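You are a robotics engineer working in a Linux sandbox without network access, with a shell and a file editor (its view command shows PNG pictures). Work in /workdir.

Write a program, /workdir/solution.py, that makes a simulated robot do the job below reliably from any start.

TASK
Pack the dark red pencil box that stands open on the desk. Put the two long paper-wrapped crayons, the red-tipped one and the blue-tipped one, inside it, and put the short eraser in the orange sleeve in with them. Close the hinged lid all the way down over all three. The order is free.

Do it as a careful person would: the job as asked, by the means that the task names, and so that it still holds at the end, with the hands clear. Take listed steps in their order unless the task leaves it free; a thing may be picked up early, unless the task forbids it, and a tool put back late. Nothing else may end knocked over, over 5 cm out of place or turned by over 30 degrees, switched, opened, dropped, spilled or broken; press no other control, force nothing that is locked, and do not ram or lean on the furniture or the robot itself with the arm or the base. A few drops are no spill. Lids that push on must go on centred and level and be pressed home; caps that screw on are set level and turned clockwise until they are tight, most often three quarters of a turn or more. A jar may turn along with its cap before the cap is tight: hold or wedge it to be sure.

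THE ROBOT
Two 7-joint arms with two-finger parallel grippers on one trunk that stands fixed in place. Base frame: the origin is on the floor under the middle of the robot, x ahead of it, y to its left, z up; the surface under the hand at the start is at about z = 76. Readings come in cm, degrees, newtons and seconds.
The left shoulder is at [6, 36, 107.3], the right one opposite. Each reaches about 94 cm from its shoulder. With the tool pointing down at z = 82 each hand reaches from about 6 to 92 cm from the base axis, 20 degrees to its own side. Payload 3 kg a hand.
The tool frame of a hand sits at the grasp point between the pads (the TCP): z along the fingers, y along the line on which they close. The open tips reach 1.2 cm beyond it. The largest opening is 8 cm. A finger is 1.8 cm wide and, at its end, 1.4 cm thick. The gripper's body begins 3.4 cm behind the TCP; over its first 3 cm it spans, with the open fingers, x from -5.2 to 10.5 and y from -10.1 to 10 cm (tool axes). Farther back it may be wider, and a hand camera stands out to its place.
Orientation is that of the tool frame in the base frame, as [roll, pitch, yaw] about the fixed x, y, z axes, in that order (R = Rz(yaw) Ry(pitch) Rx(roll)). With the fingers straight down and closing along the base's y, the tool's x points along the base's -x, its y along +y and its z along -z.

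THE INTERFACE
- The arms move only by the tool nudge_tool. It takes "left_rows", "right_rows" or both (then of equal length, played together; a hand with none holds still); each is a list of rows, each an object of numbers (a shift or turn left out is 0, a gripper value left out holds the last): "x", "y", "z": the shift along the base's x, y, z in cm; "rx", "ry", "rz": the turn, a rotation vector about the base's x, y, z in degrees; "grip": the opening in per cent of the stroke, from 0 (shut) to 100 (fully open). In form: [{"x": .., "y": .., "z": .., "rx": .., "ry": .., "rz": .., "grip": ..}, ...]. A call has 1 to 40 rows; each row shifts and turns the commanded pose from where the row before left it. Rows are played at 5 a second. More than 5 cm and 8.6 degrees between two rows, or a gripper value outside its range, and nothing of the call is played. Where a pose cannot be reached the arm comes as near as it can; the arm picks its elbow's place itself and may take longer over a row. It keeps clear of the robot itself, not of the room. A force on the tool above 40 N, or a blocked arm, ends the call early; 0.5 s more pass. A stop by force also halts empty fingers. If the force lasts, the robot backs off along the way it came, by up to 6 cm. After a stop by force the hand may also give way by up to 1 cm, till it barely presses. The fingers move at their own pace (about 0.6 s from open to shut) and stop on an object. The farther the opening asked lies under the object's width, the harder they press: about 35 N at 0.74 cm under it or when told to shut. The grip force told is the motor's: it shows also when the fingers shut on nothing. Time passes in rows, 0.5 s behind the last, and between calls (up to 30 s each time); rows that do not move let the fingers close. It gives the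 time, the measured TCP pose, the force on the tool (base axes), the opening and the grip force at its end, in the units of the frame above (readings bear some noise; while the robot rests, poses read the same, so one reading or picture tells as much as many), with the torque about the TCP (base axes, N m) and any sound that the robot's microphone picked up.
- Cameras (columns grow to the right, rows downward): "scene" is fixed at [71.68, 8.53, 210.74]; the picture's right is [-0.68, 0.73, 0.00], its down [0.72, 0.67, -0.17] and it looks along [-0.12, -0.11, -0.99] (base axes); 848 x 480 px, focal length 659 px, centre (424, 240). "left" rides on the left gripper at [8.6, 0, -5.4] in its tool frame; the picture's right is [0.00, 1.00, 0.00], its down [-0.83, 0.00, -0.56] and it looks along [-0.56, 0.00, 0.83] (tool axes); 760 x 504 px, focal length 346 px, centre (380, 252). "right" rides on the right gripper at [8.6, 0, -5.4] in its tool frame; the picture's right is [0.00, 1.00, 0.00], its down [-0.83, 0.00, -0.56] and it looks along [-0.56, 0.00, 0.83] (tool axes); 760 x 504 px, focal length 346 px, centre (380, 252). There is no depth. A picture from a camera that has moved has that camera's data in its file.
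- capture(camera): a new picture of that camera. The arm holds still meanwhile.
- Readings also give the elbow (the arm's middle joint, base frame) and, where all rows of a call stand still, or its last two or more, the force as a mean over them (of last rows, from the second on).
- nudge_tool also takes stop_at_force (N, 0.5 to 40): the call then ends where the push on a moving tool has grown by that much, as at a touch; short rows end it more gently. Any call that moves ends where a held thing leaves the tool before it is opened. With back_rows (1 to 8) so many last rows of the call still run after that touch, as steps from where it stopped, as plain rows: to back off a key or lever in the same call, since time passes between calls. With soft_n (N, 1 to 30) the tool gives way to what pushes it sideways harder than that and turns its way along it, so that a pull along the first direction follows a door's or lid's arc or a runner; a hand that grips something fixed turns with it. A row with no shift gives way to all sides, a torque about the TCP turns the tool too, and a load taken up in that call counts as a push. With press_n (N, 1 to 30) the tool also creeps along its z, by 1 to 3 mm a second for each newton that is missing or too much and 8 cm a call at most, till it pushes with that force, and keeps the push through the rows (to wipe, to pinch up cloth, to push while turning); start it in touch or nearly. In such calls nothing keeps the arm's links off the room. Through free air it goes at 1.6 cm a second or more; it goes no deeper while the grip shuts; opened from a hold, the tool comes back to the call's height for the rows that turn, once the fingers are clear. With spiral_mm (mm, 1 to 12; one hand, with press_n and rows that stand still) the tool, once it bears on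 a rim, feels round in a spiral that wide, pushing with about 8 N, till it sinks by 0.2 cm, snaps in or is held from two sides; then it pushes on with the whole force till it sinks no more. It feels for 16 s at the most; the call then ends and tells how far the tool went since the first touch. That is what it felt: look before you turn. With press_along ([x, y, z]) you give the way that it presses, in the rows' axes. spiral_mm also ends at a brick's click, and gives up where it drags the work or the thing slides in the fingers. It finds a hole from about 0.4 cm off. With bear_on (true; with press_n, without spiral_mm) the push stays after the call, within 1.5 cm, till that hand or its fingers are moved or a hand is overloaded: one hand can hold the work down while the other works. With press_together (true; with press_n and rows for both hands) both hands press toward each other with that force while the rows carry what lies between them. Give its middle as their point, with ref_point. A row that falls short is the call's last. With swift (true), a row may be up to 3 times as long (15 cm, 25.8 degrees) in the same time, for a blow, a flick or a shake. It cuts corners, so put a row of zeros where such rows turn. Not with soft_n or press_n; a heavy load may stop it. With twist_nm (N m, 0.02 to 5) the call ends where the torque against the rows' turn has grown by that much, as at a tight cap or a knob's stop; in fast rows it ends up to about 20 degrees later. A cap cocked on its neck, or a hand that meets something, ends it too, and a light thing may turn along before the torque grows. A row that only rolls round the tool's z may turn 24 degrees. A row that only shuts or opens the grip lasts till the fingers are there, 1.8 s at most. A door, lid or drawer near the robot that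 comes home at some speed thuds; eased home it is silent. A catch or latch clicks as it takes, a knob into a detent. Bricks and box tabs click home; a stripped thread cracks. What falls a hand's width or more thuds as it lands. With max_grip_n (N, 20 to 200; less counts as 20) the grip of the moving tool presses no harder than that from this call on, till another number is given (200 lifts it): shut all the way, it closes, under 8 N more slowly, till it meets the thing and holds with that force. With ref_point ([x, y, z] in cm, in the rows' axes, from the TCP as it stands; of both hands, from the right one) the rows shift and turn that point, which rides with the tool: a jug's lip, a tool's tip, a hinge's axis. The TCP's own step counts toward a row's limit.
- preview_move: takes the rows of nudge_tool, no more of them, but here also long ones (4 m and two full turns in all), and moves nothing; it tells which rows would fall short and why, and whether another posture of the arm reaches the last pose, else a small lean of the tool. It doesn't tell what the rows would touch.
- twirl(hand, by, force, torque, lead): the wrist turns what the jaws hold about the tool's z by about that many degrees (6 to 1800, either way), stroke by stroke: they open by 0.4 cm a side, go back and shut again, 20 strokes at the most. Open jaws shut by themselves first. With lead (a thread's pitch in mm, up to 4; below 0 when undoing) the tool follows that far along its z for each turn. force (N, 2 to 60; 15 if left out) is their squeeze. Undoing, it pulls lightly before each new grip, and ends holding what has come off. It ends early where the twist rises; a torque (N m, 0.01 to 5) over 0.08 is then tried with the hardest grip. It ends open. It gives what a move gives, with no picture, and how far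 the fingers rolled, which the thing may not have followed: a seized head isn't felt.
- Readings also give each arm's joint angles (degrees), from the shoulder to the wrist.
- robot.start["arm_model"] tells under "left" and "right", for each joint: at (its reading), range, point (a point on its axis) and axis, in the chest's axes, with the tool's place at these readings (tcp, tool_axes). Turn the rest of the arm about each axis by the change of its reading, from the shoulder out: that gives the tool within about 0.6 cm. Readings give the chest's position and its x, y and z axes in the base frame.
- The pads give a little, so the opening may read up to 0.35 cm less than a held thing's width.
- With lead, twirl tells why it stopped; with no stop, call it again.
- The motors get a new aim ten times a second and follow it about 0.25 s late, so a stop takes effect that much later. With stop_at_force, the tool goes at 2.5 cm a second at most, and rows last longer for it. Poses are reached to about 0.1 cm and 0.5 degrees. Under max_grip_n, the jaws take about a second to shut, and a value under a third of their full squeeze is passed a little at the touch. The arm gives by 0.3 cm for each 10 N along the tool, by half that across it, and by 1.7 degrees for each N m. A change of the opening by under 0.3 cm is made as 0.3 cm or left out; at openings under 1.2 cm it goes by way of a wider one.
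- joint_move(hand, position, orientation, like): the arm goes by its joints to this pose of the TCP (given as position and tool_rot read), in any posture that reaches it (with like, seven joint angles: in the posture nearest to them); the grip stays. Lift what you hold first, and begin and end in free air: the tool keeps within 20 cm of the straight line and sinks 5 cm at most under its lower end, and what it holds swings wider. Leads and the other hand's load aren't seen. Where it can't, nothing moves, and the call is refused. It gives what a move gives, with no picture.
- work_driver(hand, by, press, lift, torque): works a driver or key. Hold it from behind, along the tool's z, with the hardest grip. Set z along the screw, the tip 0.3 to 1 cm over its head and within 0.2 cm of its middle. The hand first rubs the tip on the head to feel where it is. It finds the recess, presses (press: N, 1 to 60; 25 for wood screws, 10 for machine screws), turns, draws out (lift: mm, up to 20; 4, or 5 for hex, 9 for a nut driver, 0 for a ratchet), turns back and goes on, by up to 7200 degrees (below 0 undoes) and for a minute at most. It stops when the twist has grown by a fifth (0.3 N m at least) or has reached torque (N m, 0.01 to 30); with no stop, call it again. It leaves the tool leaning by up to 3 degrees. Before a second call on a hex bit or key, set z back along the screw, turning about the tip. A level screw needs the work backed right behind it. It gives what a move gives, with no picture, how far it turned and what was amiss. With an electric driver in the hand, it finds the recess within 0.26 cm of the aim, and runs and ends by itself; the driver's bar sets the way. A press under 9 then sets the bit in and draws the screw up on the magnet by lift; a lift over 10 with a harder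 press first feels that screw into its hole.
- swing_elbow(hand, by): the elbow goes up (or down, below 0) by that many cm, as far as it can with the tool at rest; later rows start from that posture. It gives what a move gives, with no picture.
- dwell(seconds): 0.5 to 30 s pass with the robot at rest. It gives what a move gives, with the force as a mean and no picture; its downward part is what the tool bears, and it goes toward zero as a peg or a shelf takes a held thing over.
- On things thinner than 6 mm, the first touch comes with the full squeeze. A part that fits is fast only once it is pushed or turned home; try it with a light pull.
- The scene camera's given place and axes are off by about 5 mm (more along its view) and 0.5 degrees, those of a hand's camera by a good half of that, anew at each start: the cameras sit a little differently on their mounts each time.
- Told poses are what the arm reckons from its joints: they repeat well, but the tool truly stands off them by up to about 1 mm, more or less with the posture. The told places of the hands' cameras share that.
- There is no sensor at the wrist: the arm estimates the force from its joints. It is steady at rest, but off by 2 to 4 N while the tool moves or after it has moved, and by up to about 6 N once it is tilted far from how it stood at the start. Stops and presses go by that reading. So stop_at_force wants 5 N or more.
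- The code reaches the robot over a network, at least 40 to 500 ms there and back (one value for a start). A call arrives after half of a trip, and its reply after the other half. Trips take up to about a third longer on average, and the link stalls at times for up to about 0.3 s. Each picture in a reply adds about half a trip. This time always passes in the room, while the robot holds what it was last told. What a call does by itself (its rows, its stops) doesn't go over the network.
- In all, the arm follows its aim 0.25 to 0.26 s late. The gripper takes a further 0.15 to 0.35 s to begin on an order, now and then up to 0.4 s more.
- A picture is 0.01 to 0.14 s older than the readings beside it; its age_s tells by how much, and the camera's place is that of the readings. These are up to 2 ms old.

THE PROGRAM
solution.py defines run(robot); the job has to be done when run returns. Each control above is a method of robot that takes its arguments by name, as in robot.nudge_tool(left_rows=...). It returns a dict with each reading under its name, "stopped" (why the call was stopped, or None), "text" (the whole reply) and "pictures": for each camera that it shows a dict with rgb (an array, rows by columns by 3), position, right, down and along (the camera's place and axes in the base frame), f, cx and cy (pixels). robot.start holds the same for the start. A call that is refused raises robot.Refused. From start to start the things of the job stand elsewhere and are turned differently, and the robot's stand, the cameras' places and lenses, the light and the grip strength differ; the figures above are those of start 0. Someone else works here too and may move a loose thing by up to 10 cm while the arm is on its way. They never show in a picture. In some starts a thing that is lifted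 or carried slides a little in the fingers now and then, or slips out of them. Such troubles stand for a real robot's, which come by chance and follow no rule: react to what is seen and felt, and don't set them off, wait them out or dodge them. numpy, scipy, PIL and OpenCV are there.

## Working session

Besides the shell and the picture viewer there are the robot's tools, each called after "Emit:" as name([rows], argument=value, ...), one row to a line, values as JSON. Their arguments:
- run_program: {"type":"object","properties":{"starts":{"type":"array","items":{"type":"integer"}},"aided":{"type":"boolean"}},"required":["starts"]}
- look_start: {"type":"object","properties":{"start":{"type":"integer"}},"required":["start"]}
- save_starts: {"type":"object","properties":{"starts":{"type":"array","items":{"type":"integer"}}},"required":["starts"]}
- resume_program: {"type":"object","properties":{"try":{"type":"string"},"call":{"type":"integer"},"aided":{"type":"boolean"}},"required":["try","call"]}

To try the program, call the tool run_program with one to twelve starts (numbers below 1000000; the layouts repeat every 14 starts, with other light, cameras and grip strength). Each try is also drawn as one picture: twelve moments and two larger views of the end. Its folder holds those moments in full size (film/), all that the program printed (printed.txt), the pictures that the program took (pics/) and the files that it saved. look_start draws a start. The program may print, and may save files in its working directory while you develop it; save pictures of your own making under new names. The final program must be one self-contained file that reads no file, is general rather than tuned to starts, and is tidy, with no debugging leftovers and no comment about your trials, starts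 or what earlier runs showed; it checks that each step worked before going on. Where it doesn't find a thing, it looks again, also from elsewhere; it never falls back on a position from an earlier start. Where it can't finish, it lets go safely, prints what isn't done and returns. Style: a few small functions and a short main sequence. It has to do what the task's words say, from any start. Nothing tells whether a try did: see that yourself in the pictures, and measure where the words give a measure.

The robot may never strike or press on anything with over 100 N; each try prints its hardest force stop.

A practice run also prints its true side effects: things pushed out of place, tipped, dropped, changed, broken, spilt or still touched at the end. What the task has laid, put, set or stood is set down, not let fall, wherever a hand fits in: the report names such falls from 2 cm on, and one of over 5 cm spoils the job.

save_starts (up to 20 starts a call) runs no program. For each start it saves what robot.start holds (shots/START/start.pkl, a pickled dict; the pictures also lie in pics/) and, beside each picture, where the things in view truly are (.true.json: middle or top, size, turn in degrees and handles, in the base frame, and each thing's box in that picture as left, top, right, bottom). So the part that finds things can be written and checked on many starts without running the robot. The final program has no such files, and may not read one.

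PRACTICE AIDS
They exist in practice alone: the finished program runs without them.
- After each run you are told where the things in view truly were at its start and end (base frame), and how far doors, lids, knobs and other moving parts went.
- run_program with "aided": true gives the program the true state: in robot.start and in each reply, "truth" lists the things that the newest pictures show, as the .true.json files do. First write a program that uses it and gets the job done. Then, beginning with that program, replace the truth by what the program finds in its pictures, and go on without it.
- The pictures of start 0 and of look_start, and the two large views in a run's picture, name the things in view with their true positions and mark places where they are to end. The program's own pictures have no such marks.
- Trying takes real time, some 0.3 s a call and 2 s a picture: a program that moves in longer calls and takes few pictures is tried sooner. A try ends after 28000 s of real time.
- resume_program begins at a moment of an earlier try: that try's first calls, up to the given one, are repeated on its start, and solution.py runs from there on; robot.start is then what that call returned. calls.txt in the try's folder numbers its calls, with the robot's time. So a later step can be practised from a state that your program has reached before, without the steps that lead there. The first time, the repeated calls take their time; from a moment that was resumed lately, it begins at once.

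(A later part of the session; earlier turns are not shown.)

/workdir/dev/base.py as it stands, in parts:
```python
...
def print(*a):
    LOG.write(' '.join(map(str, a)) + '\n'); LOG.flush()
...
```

Emit:
run_program(starts=[12775,14470,13897,15018,316145,17260,18381])

```text
start 12775: the program ran to its end; ended at 393 s after 199 calls; force stops 0; side effects: none; picture: runs/029_start12775/film.png
truly, at the start (base frame, cm): crayon middle [67.5, 19.5, 76.4], turned -66.0 degrees; pencil box middle [60.8, -4.3, 77.7], turned -8.0 degrees; crayon middle [63.5, 32.7, 76.4], turned 78.0 degrees; eraser middle [54.3, -34.8, 76.6], turned 97.0 degrees; pencil box lid middle [61.9, 3.4, 84.7], turned to 100.0 degrees (shut 0.0, open 100.0); hole press lever middle [81.6, -41.0, 89.5], turned to -0.0 degrees (shut 0.0, open 30.0); ink pad middle [84.0, 33.0, 76.8], turned -90.0 degrees; chipboard scrap middle [85.1, 23.9, 76.1], turned -105.0 degrees; chipboard scrap middle [79.0, -20.1, 76.1], turned -65.0 degrees; chipboard scrap middle [78.2, -33.0, 76.1], turned -20.0 degrees; rubber stamp middle [80.0, 44.0, 77.4], turned -90.0 degrees
truly, at the end (base frame, cm): pencil box middle [60.7, -4.5, 77.7], turned -6.0 degrees; pencil box lid middle [60.7, -4.5, 80.6], turned to -0.0 degrees (shut 0.0, open 100.0); hole press lever middle [81.6, -41.0, 89.5], turned to -0.0 degrees (shut 0.0, open 30.0); embosser crank middle [79.3, -69.0, 87.2], turned to 0.0 degrees (shut 0.0, open 720.0); rubber stamp middle [80.0, 44.0, 77.4], turned -90.0 degrees; hole press pin middle [86.5, -41.0, 83.0], slid to -0.0 (shut 0.0, open 2.2); wooden plaque middle [81.5, 56.0, 76.6], turned -87.0 degrees; rubber stamp middle [85.5, 44.0, 77.4], turned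 -85.0 degrees; embosser bed middle [87.5, -62.8, 79.8], slid to 0.0 (shut 0.0, open 12.0); hole press middle [85.2, -41.0, 81.0], turned -90.0 degrees; sanding block middle [81.0, 70.0, 77.5], turned 0.0 degrees; embosser roller middle [87.5, -69.0, 82.0], turned to -0.0 degrees (shut 0.0, open 360.0); chipboard scrap middle [78.2, -33.0, 76.1], turned -20.0 degrees; ink pad middle [84.0, 33.0, 76.8], turned -90.0 degrees; embossing press middle [87.5, -69.0, 81.1], turned -90.0 degrees
truly, parts that move: pencil box lid turns from 0 (shut) to 100 (open) degrees: 100 at the start, 0 to 100 on the way, -0 at the end; hole press lever turns from 0 (shut) to 30 (open) degrees: -0 at the start, -0 to -0 on the way, -0 at the end; embosser crank turns from 0 (shut) to 720 (open) degrees: 0 at the start, 0 to 0 on the way, 0 at the end; roller yoke slides from 0 (shut) to 3 (open) mm: -0 at the start, -0 to -0 on the way, -0 at the end; embosser bed slides from 0 (shut) to 120 (open) mm: 0 at the start, 0 to 0 on the way, 0 at the end; embosser roller turns from 0 (shut) to 360 (open) degrees: -0 at the start, -0 to -0 on the way, -0 at the end; hole press pin slides from 0 (shut) to 22 (open) mm: -0 at the start, -0 to -0 on the way, -0 at the end; middle desk drawer slides from 0 (shut) to 320 (open) mm: 0 at the start, 0 to 0 on the way, 0 at the end
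Setback: the red crayon is no longer where it was
Done: both crayons and the eraser are in the box, and its lid is shut.

start 14470: the program ran to its end; ended at 381 s after 180 calls; force stops 0; side effects: none; picture: runs/029_start14470/film.png
truly, at the start (base frame, cm): crayon middle [54.4, 44.6, 76.4], turned 56.0 degrees; pencil box middle [59.6, 6.8, 77.7], turned 179.0 degrees; crayon middle [49.1, 23.8, 76.4], turned 117.0 degrees; eraser middle [64.2, -33.4, 76.6], turned -143.0 degrees; pencil box lid middle [59.4, -1.0, 84.7], turned to 100.0 degrees (shut 0.0, open 100.0); hole press lever middle [76.6, -36.0, 89.5], turned to -0.0 degrees (shut 0.0, open 30.0); chipboard scrap middle [74.0, -15.1, 76.1], turned -65.0 degrees; chipboard scrap middle [73.2, -28.0, 76.1], turned -20.0 degrees; ink pad middle [79.0, 38.0, 76.8], turned -90.0 degrees; hole press pin middle [81.5, -36.0, 83.0], slid to -0.0 (shut 0.0, open 2.2); chipboard scrap middle [80.1, 28.9, 76.1], turned -105.0 degrees; self-adhesive rose middle [82.0, -23.0, 76.6], turned -16.0 degrees; rubber stamp middle [75.0, 49.0, 77.4], turned -90.0 degrees; waxed backing card middle [83.0, -20.8, 76.0], turned -98.0 degrees; self-adhesive rose middle [84.0, -18.5, 76.6], turned -53.0 degrees
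truly, at the end (base frame, cm): pencil box middle [59.7, 6.7, 77.7], turned 179.0 degrees; pencil box lid middle [59.7, 6.7, 80.6], turned to -0.0 degrees (shut 0.0, open 100.0); embosser crank middle [74.3, -64.0, 87.2], turned to 0.0 degrees (shut 0.0, open 720.0); hole press lever middle [76.6, -36.0, 89.5], turned to -0.0 degrees (shut 0.0, open 30.0); rubber stamp middle [75.0, 49.0, 77.4], turned -90.0 degrees; hole press pin middle [81.5, -36.0, 83.0], slid to -0.0 (shut 0.0, open 2.2); embosser roller middle [82.5, -64.0, 82.0], turned to -0.0 degrees (shut 0.0, open 360.0); embosser bed middle [82.5, -57.8, 79.8], slid to 0.0 (shut 0.0, open 12.0); wooden plaque middle [76.5, 61.0, 76.6], turned -87.0 degrees; rubber stamp middle [80.5, 49.0, 77.4], turned -85.0 degrees; ink pad middle [79.0, 38.0, 76.8], turned -90.0 degrees; embossing press middle [82.5, -64.0, 81.1], turned -90.0 degrees; hole press middle [80.2, -36.0, 81.0], turned -90.0 degrees; sanding block middle [76.0, 75.0, 77.5], turned 0.0 degrees; paint dauber middle [88.5, 61.0, 80.1], turned -90.0 degrees; chipboard scrap middle [73.2, -28.0, 76.1], turned -20.0 degrees
truly, parts that move: pencil box lid turns from 0 (shut) to 100 (open) degrees: 100 at the start, -0 to 100 on the way, -0 at the end; hole press lever turns from 0 (shut) to 30 (open) degrees: -0 at the start, -0 to -0 on the way, -0 at the end; hole press pin slides from 0 (shut) to 22 (open) mm: -0 at the start, -0 to -0 on the way, -0 at the end; embosser crank turns from 0 (shut) to 720 (open) degrees: 0 at the start, 0 to 0 on the way, 0 at the end; embosser bed slides from 0 (shut) to 120 (open) mm: 0 at the start, 0 to 0 on the way, 0 at the end; embosser roller turns from 0 (shut) to 360 (open) degrees: -0 at the start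, -0 to -0 on the way, -0 at the end; middle desk drawer slides from 0 (shut) to 320 (open) mm: 0 at the start, 0 to 0 on the way, 0 at the end; left desk drawer slides from 0 (shut) to 320 (open) mm: 0 at the start, 0 to 0 on the way, 0 at the end
Done: both crayons and the eraser are in the box, and its lid is shut.

start 13897: the program ran to its end; ended at 353 s after 179 calls; force stops 0; side effects: none; picture: runs/029_start13897/film.png
truly, at the start (base frame, cm): crayon middle [56.4, 2.2, 76.4], turned 18.0 degrees; pencil box middle [61.4, -15.4, 77.7], turned 168.0 degrees; crayon middle [57.2, 18.5, 76.4], turned -165.0 degrees; eraser middle [59.4, -39.0, 76.6], turned -71.0 degrees; pencil box lid middle [59.8, -23.0, 84.7], turned to 100.0 degrees (shut 0.0, open 100.0); hole press lever middle [81.6, -46.0, 89.5], turned to -0.0 degrees (shut 0.0, open 30.0); chipboard scrap middle [78.2, -37.9, 76.1], turned -20.0 degrees; hole press pin middle [86.5, -46.0, 83.0], slid to -0.0 (shut 0.0, open 2.2); chipboard scrap middle [79.0, -25.1, 76.1], turned -65.0 degrees; hole press middle [85.3, -46.0, 81.0], turned -90.0 degrees; self-adhesive rose middle [87.0, -33.0, 76.6], turned -16.0 degrees; ink pad middle [84.0, 28.0, 76.8], turned -90.0 degrees; chipboard scrap middle [85.1, 18.9, 76.1], turned -105.0 degrees
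truly, at the end (base frame, cm): pencil box middle [61.6, -15.4, 77.7], turned 169.0 degrees; pencil box lid middle [61.6, -15.4, 80.6], turned to -0.0 degrees (shut 0.0, open 100.0); hole press lever middle [81.6, -46.0, 89.5], turned to -0.0 degrees (shut 0.0, open 30.0); hole press pin middle [86.5, -46.0, 83.0], slid to -0.0 (shut 0.0, open 2.2); wooden plaque middle [81.5, 51.0, 76.6], turned -87.0 degrees; rubber stamp middle [80.0, 39.0, 77.4], turned -90.0 degrees; sanding block middle [81.0, 65.0, 77.5], turned 0.0 degrees; chipboard scrap middle [78.2, -37.9, 76.1], turned -20.0 degrees; hole press middle [85.3, -46.0, 81.0], turned -90.0 degrees; rubber stamp middle [85.5, 39.0, 77.4], turned -85.0 degrees; embosser bed middle [87.5, -67.8, 79.8], slid to 0.0 (shut 0.0, open 12.0)
truly, parts that move: pencil box lid turns from 0 (shut) to 100 (open) degrees: 100 at the start, -0 to 100 on the way, -0 at the end; hole press lever turns from 0 (shut) to 30 (open) degrees: -0 at the start, -0 to -0 on the way, -0 at the end; hole press pin slides from 0 (shut) to 22 (open) mm: -0 at the start, -0 to -0 on the way, -0 at the end; embosser crank turns from 0 (shut) to 720 (open) degrees: 0 at the start, 0 to 0 on the way, 0 at the end; embosser bed slides from 0 (shut) to 120 (open) mm: 0 at the start, 0 to 0 on the way, 0 at the end; middle desk drawer slides from 0 (shut) to 320 (open) mm: 0 at the start, 0 to 0 on the way, 0 at the end; left desk drawer slides from 0 (shut) to 320 (open) mm: 0 at the start, 0 to 0 on the way, 0 at the end; roller yoke slides from 0 (shut) to 3 (open) mm: -0 at the start, -0 to -0 on the way, -0 at the end
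Done: both crayons and the eraser are in the box, and its lid is shut.

start 15018: the program ran to its end; ended at 423 s after 179 calls; force stops 0; side effects: none; picture: runs/029_start15018/film.png
truly, at the start (base frame, cm): crayon middle [56.8, 34.8, 76.4], turned 98.0 degrees; pencil box middle [51.3, 13.7, 77.7], turned 107.0 degrees; crayon middle [45.7, 30.6, 76.4], turned -165.0 degrees; eraser middle [43.2, -9.5, 76.6], turned 58.0 degrees; pencil box lid middle [43.8, 11.5, 84.7], turned to 100.0 degrees (shut 0.0, open 100.0); rubber stamp middle [70.0, 44.0, 77.4], turned -90.0 degrees; chipboard scrap middle [69.0, -20.1, 76.1], turned -65.0 degrees; pink craft mat middle [80.8, 0.0, 76.1], turned -103.0 degrees; ink pad middle [74.0, 33.0, 76.8], turned -90.0 degrees; sequin pot lid middle [84.3, -4.9, 77.8], turned -90.0 degrees
truly, at the end (base frame, cm): pencil box middle [51.3, 13.7, 77.7], turned 107.0 degrees; pencil box lid middle [51.3, 13.7, 80.6], turned to -0.0 degrees (shut 0.0, open 100.0); hole press lever middle [71.6, -41.0, 89.5], turned to -0.0 degrees (shut 0.0, open 30.0); embosser crank middle [69.3, -69.0, 87.2], turned to 0.0 degrees (shut 0.0, open 720.0); hole press pin middle [76.5, -41.0, 83.0], slid to -0.0 (shut 0.0, open 2.2); rubber stamp middle [70.0, 44.0, 77.4], turned -90.0 degrees; wooden plaque middle [71.5, 56.0, 76.6], turned -87.0 degrees; embosser bed middle [77.5, -62.8, 79.8], slid to 0.0 (shut 0.0, open 12.0); rubber stamp middle [75.5, 44.0, 77.4], turned -85.0 degrees; embosser roller middle [77.5, -69.0, 82.0], turned to -0.0 degrees (shut 0.0, open 360.0); hole press middle [75.2, -41.0, 81.0], turned -90.0 degrees; sanding block middle [71.0, 70.0, 77.5], turned 0.0 degrees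; paint dauber middle [83.5, 56.0, 80.1], turned -90.0 degrees; embossing press middle [77.5, -69.0, 81.1], turned -90.0 degrees; chipboard scrap middle [68.2, -33.0, 76.1], turned -20.0 degrees; ink pad middle [74.0, 33.0, 76.8], turned -90.0 degrees
truly, parts that move: pencil box lid turns from 0 (shut) to 100 (open) degrees: 100 at the start, -0 to 100 on the way, -0 at the end; hole press lever turns from 0 (shut) to 30 (open) degrees: -0 at the start, -0 to -0 on the way, -0 at the end; hole press pin slides from 0 (shut) to 22 (open) mm: -0 at the start, -0 to -0 on the way, -0 at the end; embosser bed slides from 0 (shut) to 120 (open) mm: 0 at the start, 0 to 0 on the way, 0 at the end; embosser crank turns from 0 (shut) to 720 (open) degrees: 0 at the start, 0 to 0 on the way, 0 at the end; embosser roller turns from 0 (shut) to 360 (open) degrees: -0 at the start, -0 to -0 on the way, -0 at the end; middle desk drawer slides from 0 (shut) to 320 (open) mm: 0 at the start, 0 to 0 on the way, 0 at the end; roller yoke slides from 0 (shut) to 3 (open) mm: -0 at the start, -0 to -0 on the way, -0 at the end
Done: both crayons and the eraser are in the box, and its lid is shut.

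start 316145: the program ran to its end; ended at 440 s after 179 calls; force stops 0; side effects: none; picture: runs/029_start316145/film.png
truly, at the start (base frame, cm): crayon middle [72.4, 32.3, 76.4], turned 100.0 degrees; pencil box middle [59.9, -3.6, 77.7], turned 11.0 degrees; crayon middle [52.0, 30.1, 76.4], turned 67.0 degrees; eraser middle [69.3, -42.6, 76.6], turned 127.0 degrees; pencil box lid middle [58.5, 4.1, 84.7], turned to 100.0 degrees (shut 0.0, open 100.0); hole press lever middle [81.6, -41.0, 89.5], turned to -0.0 degrees (shut 0.0, open 30.0); chipboard scrap middle [79.0, -20.1, 76.1], turned -65.0 degrees; chipboard scrap middle [78.2, -33.0, 76.1], turned -20.0 degrees; ink pad middle [84.0, 33.0, 76.8], turned -90.0 degrees; rubber stamp middle [80.0, 44.0, 77.4], turned -90.0 degrees; chipboard scrap middle [85.1, 23.9, 76.1], turned -105.0 degrees; self-adhesive rose middle [87.0, -28.0, 76.6], turned -16.0 degrees; waxed backing card middle [88.0, -25.8, 76.0], turned -98.0 degrees; self-adhesive rose middle [89.0, -23.5, 76.6], turned -53.0 degrees
truly, at the end (base frame, cm): pencil box middle [60.0, -3.6, 77.7], turned 11.0 degrees; pencil box lid middle [60.0, -3.6, 80.6], turned to -0.0 degrees (shut 0.0, open 100.0); hole press lever middle [81.6, -41.0, 89.5], turned to -0.0 degrees (shut 0.0, open 30.0); embosser crank middle [79.3, -69.0, 87.2], turned to 0.0 degrees (shut 0.0, open 720.0); rubber stamp middle [80.0, 44.0, 77.4], turned -90.0 degrees; hole press pin middle [86.5, -41.0, 83.0], slid to -0.0 (shut 0.0, open 2.2); wooden plaque middle [81.5, 56.0, 76.6], turned -87.0 degrees; rubber stamp middle [85.5, 44.0, 77.4], turned -85.0 degrees; embosser bed middle [87.5, -62.8, 79.8], slid to 0.0 (shut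 0.0, open 12.0); sanding block middle [81.0, 70.0, 77.5], turned 0.0 degrees; embosser roller middle [87.5, -69.0, 82.0], turned to -0.0 degrees (shut 0.0, open 360.0); hole press middle [85.2, -41.0, 81.0], turned -90.0 degrees; chipboard scrap middle [78.2, -33.0, 76.1], turned -20.0 degrees; ink pad middle [84.0, 33.0, 76.8], turned -90.0 degrees
truly, parts that move: pencil box lid turns from 0 (shut) to 100 (open) degrees: 100 at the start, -0 to 100 on the way, -0 at the end; hole press lever turns from 0 (shut) to 30 (open) degrees: -0 at the start, -0 to -0 on the way, -0 at the end; roller yoke slides from 0 (shut) to 3 (open) mm: -0 at the start, -0 to -0 on the way, -0 at the end; embosser bed slides from 0 (shut) to 120 (open) mm: 0 at the start, 0 to 0 on the way, 0 at the end; embosser roller turns from 0 (shut) to 360 (open) degrees: -0 at the start, -0 to -0 on the way, -0 at the end; embosser crank turns from 0 (shut) to 720 (open) degrees: 0 at the start, 0 to 0 on the way, 0 at the end; hole press pin slides from 0 (shut) to 22 (open) mm: -0 at the start, -0 to -0 on the way, -0 at the end; middle desk drawer slides from 0 (shut) to 320 (open) mm: 0 at the start, 0 to 0 on the way, 0 at the end
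Done: both crayons and the eraser are in the box, and its lid is shut.

start 17260: the program ran to its end; ended at 452 s after 207 calls; force stops 0; side effects: none; picture: runs/029_start17260/film.png
truly, at the start (base frame, cm): crayon middle [47.2, 26.8, 76.4], turned -106.0 degrees; pencil box middle [62.4, -19.2, 77.7], turned -88.0 degrees; crayon middle [61.9, 15.2, 76.4], turned -151.0 degrees; eraser middle [65.5, -42.9, 76.6], turned -101.0 degrees; pencil box lid middle [70.2, -19.0, 84.7], turned to 100.0 degrees (shut 0.0, open 100.0); hole press lever middle [76.6, -41.0, 89.5], turned to -0.0 degrees (shut 0.0, open 30.0); chipboard scrap middle [73.2, -32.9, 76.1], turned -20.0 degrees; chipboard scrap middle [74.0, -20.1, 76.1], turned -65.0 degrees; hole press pin middle [81.5, -41.0, 83.0], slid to -0.0 (shut 0.0, open 2.2); self-adhesive rose middle [82.0, -28.0, 76.6], turned -16.0 degrees; hole press middle [80.3, -41.0, 81.0], turned -90.0 degrees; waxed backing card middle [83.0, -25.7, 76.0], turned -98.0 degrees; self-adhesive rose middle [84.0, -23.5, 76.6], turned -53.0 degrees
truly, at the end (base frame, cm): pencil box middle [62.7, -19.2, 77.7], turned -88.0 degrees; pencil box lid middle [62.6, -19.2, 80.6], turned to -0.0 degrees (shut 0.0, open 100.0); hole press lever middle [76.6, -41.0, 89.5], turned to -0.0 degrees (shut 0.0, open 30.0); embosser crank middle [74.3, -69.0, 87.2], turned to 0.0 degrees (shut 0.0, open 720.0); hole press pin middle [81.5, -41.0, 83.0], slid to -0.0 (shut 0.0, open 2.2); rubber stamp middle [75.0, 44.0, 77.4], turned -90.0 degrees; wooden plaque middle [76.5, 56.0, 76.6], turned -87.0 degrees; embosser bed middle [82.5, -62.8, 79.8], slid to 0.0 (shut 0.0, open 12.0); rubber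 stamp middle [80.5, 44.0, 77.4], turned -85.0 degrees; embosser roller middle [82.5, -69.0, 82.0], turned to -0.0 degrees (shut 0.0, open 360.0); hole press middle [80.3, -41.0, 81.0], turned -90.0 degrees; sanding block middle [76.0, 70.0, 77.5], turned 0.0 degrees; chipboard scrap middle [73.2, -32.9, 76.1], turned -20.0 degrees; ink pad middle [79.0, 33.0, 76.8], turned -90.0 degrees; embossing press middle [82.5, -69.0, 81.1], turned -90.0 degrees; paint dauber middle [88.5, 56.0, 80.1], turned -90.0 degrees
truly, parts that move: pencil box lid turns from 0 (shut) to 100 (open) degrees: 100 at the start, -0 to 100 on the way, -0 at the end; hole press lever turns from 0 (shut) to 30 (open) degrees: -0 at the start, -0 to -0 on the way, -0 at the end; hole press pin slides from 0 (shut) to 22 (open) mm: -0 at the start, -0 to -0 on the way, -0 at the end; embosser crank turns from 0 (shut) to 720 (open) degrees: 0 at the start, 0 to 0 on the way, 0 at the end; roller yoke slides from 0 (shut) to 3 (open) mm: -0 at the start, -0 to -0 on the way, -0 at the end; embosser bed slides from 0 (shut) to 120 (open) mm: 0 at the start, 0 to 0 on the way, 0 at the end; embosser roller turns from 0 (shut) to 360 (open) degrees: -0 at the start, -0 to -0 on the way, -0 at the end; middle desk drawer slides from 0 (shut) to 320 (open) mm: 0 at the start, 0 to 0 on the way, 0 at the end
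Setback: the right hand did not get where it was sent (stopped in row 6 (right hand): the held thing left the tool; the commanded pose is now the measured one)
Done: both crayons and the eraser are in the box, and its lid is shut.

start 18381: the program ran to its end; ended at 364 s after 179 calls; force stops 0; side effects: none; picture: runs/029_start18381/film.png
truly, at the start (base frame, cm): crayon middle [62.7, 28.5, 76.4], turned 56.0 degrees; pencil box middle [52.5, -4.3, 77.7], turned -130.0 degrees; crayon middle [59.7, 39.8, 76.4], turned -170.0 degrees; eraser middle [62.2, -25.9, 76.6], turned 124.0 degrees; pencil box lid middle [58.5, -9.3, 84.7], turned to 100.0 degrees (shut 0.0, open 100.0); hole press lever middle [76.6, -36.0, 89.5], turned to -0.0 degrees (shut 0.0, open 30.0); hole press pin middle [81.5, -36.0, 83.0], slid to -0.0 (shut 0.0, open 2.2); chipboard scrap middle [74.0, -15.1, 76.1], turned -65.0 degrees; chipboard scrap middle [73.2, -28.0, 76.1], turned -20.0 degrees; self-adhesive rose middle [82.0, -23.0, 76.6], turned -16.0 degrees; self-adhesive rose middle [84.0, -18.5, 76.6], turned -53.0 degrees; waxed backing card middle [83.0, -20.8, 76.0], turned -98.0 degrees; hole press middle [80.2, -36.0, 81.0], turned -90.0 degrees; chipboard scrap middle [80.1, 28.9, 76.1], turned -105.0 degrees; ink pad middle [79.0, 38.0, 76.8], turned -90.0 degrees; chipboard scrap middle [93.1, -26.4, 76.1], turned -130.0 degrees
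truly, at the end (base frame, cm): pencil box middle [52.7, -4.5, 77.7], turned -130.0 degrees; pencil box lid middle [52.7, -4.5, 80.6], turned to -0.0 degrees (shut 0.0, open 100.0); embosser crank middle [74.3, -64.0, 87.2], turned to 0.0 degrees (shut 0.0, open 720.0); hole press lever middle [76.6, -36.0, 89.5], turned to -0.0 degrees (shut 0.0, open 30.0); rubber stamp middle [75.0, 49.0, 77.4], turned -90.0 degrees; embosser roller middle [82.5, -64.0, 82.0], turned to -0.0 degrees (shut 0.0, open 360.0); hole press pin middle [81.5, -36.0, 83.0], slid to -0.0 (shut 0.0, open 2.2); embosser bed middle [82.5, -57.8, 79.8], slid to 0.0 (shut 0.0, open 12.0); wooden plaque middle [76.5, 61.0, 76.6], turned -87.0 degrees; rubber stamp middle [80.5, 49.0, 77.4], turned -85.0 degrees; ink pad middle [79.0, 38.0, 76.8], turned -90.0 degrees; embossing press middle [82.5, -64.0, 81.1], turned -90.0 degrees; hole press middle [80.2, -36.0, 81.0], turned -90.0 degrees; sanding block middle [76.0, 75.0, 77.5], turned 0.0 degrees; paint dauber middle [88.5, 61.0, 80.1], turned -90.0 degrees; chipboard scrap middle [73.2, -28.0, 76.1], turned -20.0 degrees
truly, parts that move: pencil box lid turns from 0 (shut) to 100 (open) degrees: 100 at the start, -0 to 100 on the way, -0 at the end; hole press lever turns from 0 (shut) to 30 (open) degrees: -0 at the start, -0 to -0 on the way, -0 at the end; hole press pin slides from 0 (shut) to 22 (open) mm: -0 at the start, -0 to -0 on the way, -0 at the end; embosser crank turns from 0 (shut) to 720 (open) degrees: 0 at the start, 0 to 0 on the way, 0 at the end; embosser bed slides from 0 (shut) to 120 (open) mm: 0 at the start, 0 to 0 on the way, 0 at the end; embosser roller turns from 0 (shut) to 360 (open) degrees: -0 at the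 start, -0 to -0 on the way, -0 at the end; middle desk drawer slides from 0 (shut) to 320 (open) mm: 0 at the start, 0 to 0 on the way, 0 at the end; right desk drawer slides from 0 (shut) to 320 (open) mm: 0 at the start, 0 to 0 on the way, 0 at the end
Done: both crayons and the eraser are in the box, and its lid is shut.
```

```bash
cd /workdir && cat dev/inside.py && python3 dev/inside.py $(ls runs | grep -E '^028_') && cp pics/sheet.png pics/sheet028.png && python3 dev/inside.py $(ls runs | grep -E '^029_') && cp pics/sheet.png pics/sheet029.png && python3 -c "
from PIL import Image
for n in ('028','029'):
    print(Image.open(f'pics/sheet{n}.png').size)"; for d in runs/028_* runs/029_*; do echo "== $d"; cat $d/printed.txt; done
```

```text
import sys,json,glob,os,re,numpy as np,cv2
# last look_into_box picture (camera at about z=106..110, yaw 0) and the final scene view
tiles=[]
for run in sys.argv[1:]:
    best=None
    for j in sorted(glob.glob(f'runs/{run}/pics/*.json'),key=lambda p:int(os.path.basename(p).split('_')[0])):
        if 'true' in j: continue
        d=json.load(open(j))
        if abs(d['position'][2]-108.8)<0.6 and abs(d['along'][0]-0.245)<0.03 and abs(d['along'][1])<0.03: best=j
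    im=cv2.imread(best[:-5]+'.png')[60:400,190:570].copy()
    end=cv2.imread(sorted(glob.glob(f'runs/{run}/film/*.png'))[-1])
    h,w=end.shape[:2]; end=cv2.resize(end[int(h*.08):int(h*.98),int(w*.3):int(w*.63)],(220,340),interpolation=cv2.INTER_AREA)
    t=np.hstack([im,end]); cv2.putText(t,run,(5,18),0,.55,(255,255,255),2); tiles.append(t)
while len(tiles)%3: tiles.append(0*tiles[0])
cv2.imwrite('pics/sheet.png',np.vstack([np.hstack(tiles[i:i+3]) for i in range(0,len(tiles),3)]))
(1800, 1020)
(1800, 1020)
== runs/028_start10533
Done: both crayons and the eraser are in the box, and its lid is shut.
== runs/028_start211658
Setback: the blue crayon is no longer where it was
Done: both crayons and the eraser are in the box, and its lid is shut.
== runs/028_start5040
Done: both crayons and the eraser are in the box, and its lid is shut.
== runs/028_start6161
Done: both crayons and the eraser are in the box, and its lid is shut.
== runs/028_start7282
Setback: the left hand did not get where it was sent (stopped in row 10 (left hand): the held thing left the tool; the commanded pose is now the measured one)
Done: both crayons and the eraser are in the box, and its lid is shut.
== runs/028_start83317
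Done: both crayons and the eraser are in the box, and its lid is shut.
== runs/028_start9412
Done: both crayons and the eraser are in the box, and its lid is shut.
== runs/029_start12775
Setback: the red crayon is no longer where it was
Done: both crayons and the eraser are in the box, and its lid is shut.
== runs/029_start13897
Done: both crayons and the eraser are in the box, and its lid is shut.
== runs/029_start14470
Done: both crayons and the eraser are in the box, and its lid is shut.
== runs/029_start15018
Done: both crayons and the eraser are in the box, and its lid is shut.
== runs/029_start17260
Setback: the right hand did not get where it was sent (stopped in row 6 (right hand): the held thing left the tool; the commanded pose is now the measured one)
Done: both crayons and the eraser are in the box, and its lid is shut.
== runs/029_start18381
Done: both crayons and the eraser are in the box, and its lid is shut.
== runs/029_start316145
Done: both crayons and the eraser are in the box, and its lid is shut.
```

View /workdir/pics/sheet028.png

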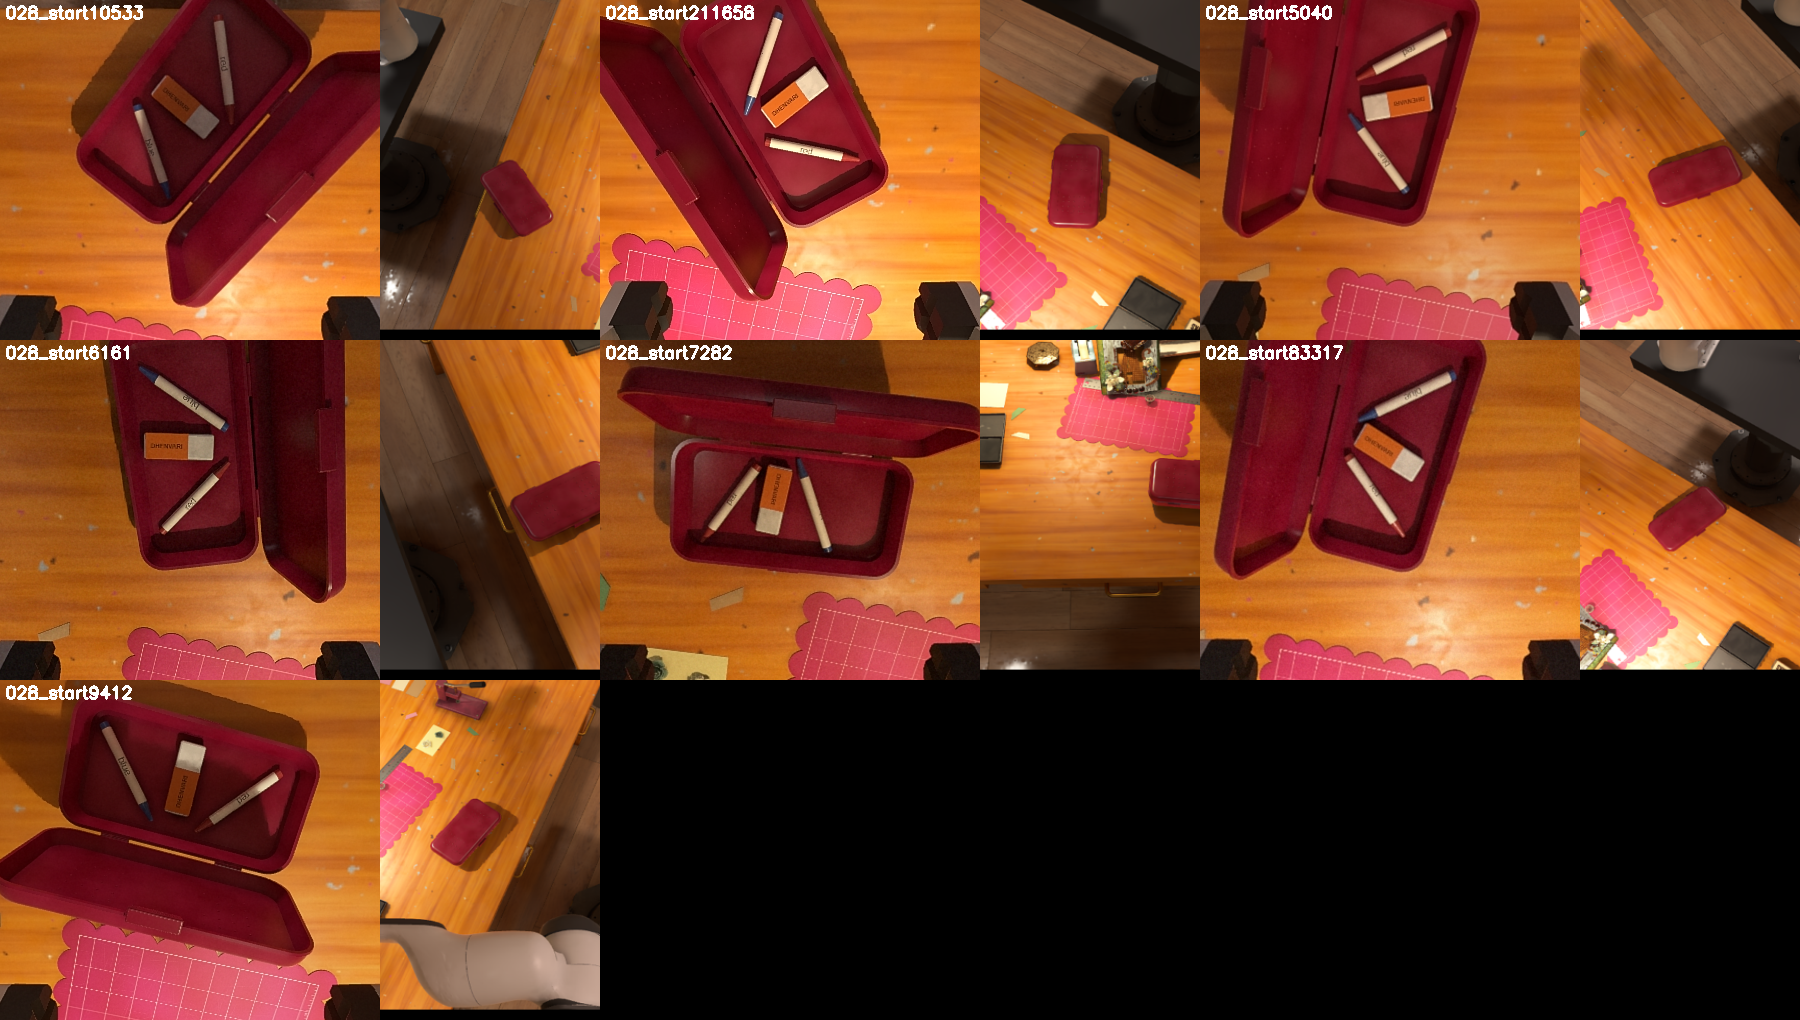

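View /workdir/pics/sheet029.png

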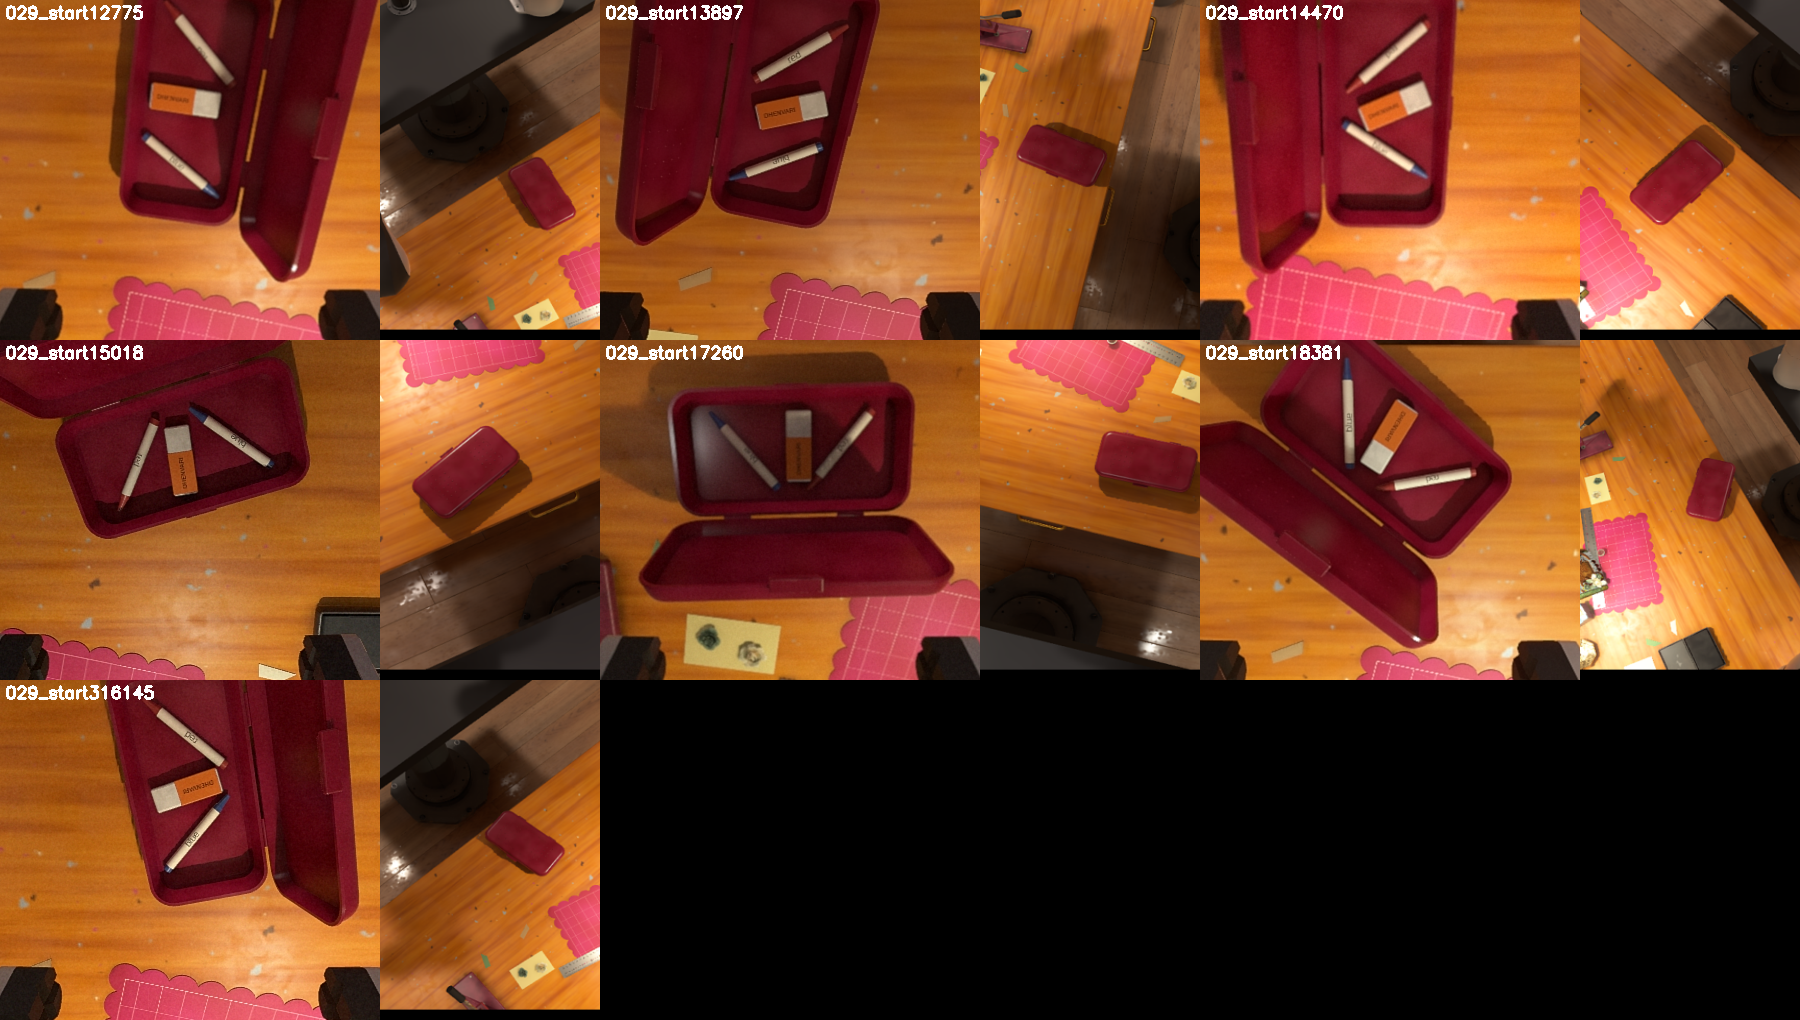

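```bash
cd /workdir && cmp solution.py dev/final_d.py && echo unchanged && python3 -m py_compile solution.py && grep -nE "open\(|imread|imwrite|pickle|np\.load|np\.save|truth|json|TODO|debug|trial|earlier run|start [0-9]" solution.py; grep -nE "^(import|from) " solution.py; grep -n "print(" solution.py; sed -n 1,20p solution.py; tail -45 solution.py
```

```text
unchanged
6:from dataclasses import dataclass, replace
7:from itertools import product
9:import cv2
10:import numpy as np
11:from scipy import ndimage
12:from scipy.spatial.distance import cdist
13:from scipy.spatial.transform import Rotation
1069:                print("Done: both crayons and the eraser are in the box, and its lid is shut.")
1073:            print(f"Setback: {trouble}")
1077:    print("Not done: " + "; ".join(undone + ["the lid is not known to be shut"]) + ".")
"""Pack two crayons and an eraser into the open pencil box and shut its lid.

Lengths are in cm and angles in degrees. A hand pose is [x, y, z, yaw, lean]: yaw is the way
the hand's camera faces, and lean tips the hand's body back toward the camera's side.
"""
from dataclasses import dataclass, replace
from itertools import product

import cv2
import numpy as np
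from scipy import ndimage
from scipy.spatial.distance import cdist
from scipy.spatial.transform import Rotation

DESK = 76.0                      # height of the desk top
TRAVEL = DESK + 22.0             # a hand at this height passes over the open lid
SIDE = {"left": 1, "right": -1}
UP = np.array([0.0, 0.0, 1.0, 0.0, 0.0])

# The box, in its own frame: x along it, y toward the hinge, z up from the desk.


def press_shut(rig, scene):
    """Ease the half-shut lid down and press it until the catch takes."""
    hand, poses = choose_last_stroke(rig, scene)
    rig.go(hand, straight_over(poses[0]))
    scene.check_box(look(rig, hand))
    rig.go(hand, poses[0], step=0.5, gap=0, stop_at_force=8)
    rig.move({hand: poses[1:]}, step=0.5, stop_at_force=12)
    shut = lid_stroke(scene.box, 0, poses[0][3], 0, [0], [9.5])[0]
    if lid_height(rig, hand, shut) > 1.0:
        raise Setback("something keeps the lid from closing")
    clicked = any("click" in rig.press(hand, force).get("heard", "") for force in (8, 15, 22, 30))
    scene.latched = lid_height(rig, hand, shut) < (0.2 if clicked else 0.0)


def next_step(rig, scene, count):
    """Pack an item that is still out, the crayons first unless they keep failing; then shut the lid."""
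    in_sight = [name for name in scene.left_out() if name in scene.items]
    if in_sight:
        pack(rig, scene, scene.items[in_sight[count // 6 % len(in_sight)]])
    elif scene.missing():
        raise Setback(f"not to be seen: {', '.join(scene.missing())}")
    elif scene.box.lid > LID_HALF_SHUT + 13:
        half_shut(rig, scene)
    else:
        press_shut(rig, scene)


def run(robot):
    """Look at the desk, take the next step, and look again to see whether it worked."""
    rig, scene = Rig(robot), Scene()
    for count in range(ROUNDS):
        try:
            survey(rig, scene)
            if scene.latched and scene.box.lid < 8:
                print("Done: both crayons and the eraser are in the box, and its lid is shut.")
                return
            next_step(rig, scene, count)
        except (Setback, robot.Refused) as trouble:
            print(f"Setback: {trouble}")
        for hand in SIDE:
            park(rig, hand)
    undone = [f"the {name} is not in the box" for name in scene.left_out()]
    print("Not done: " + "; ".join(undone + ["the lid is not known to be shut"]) + ".")
```

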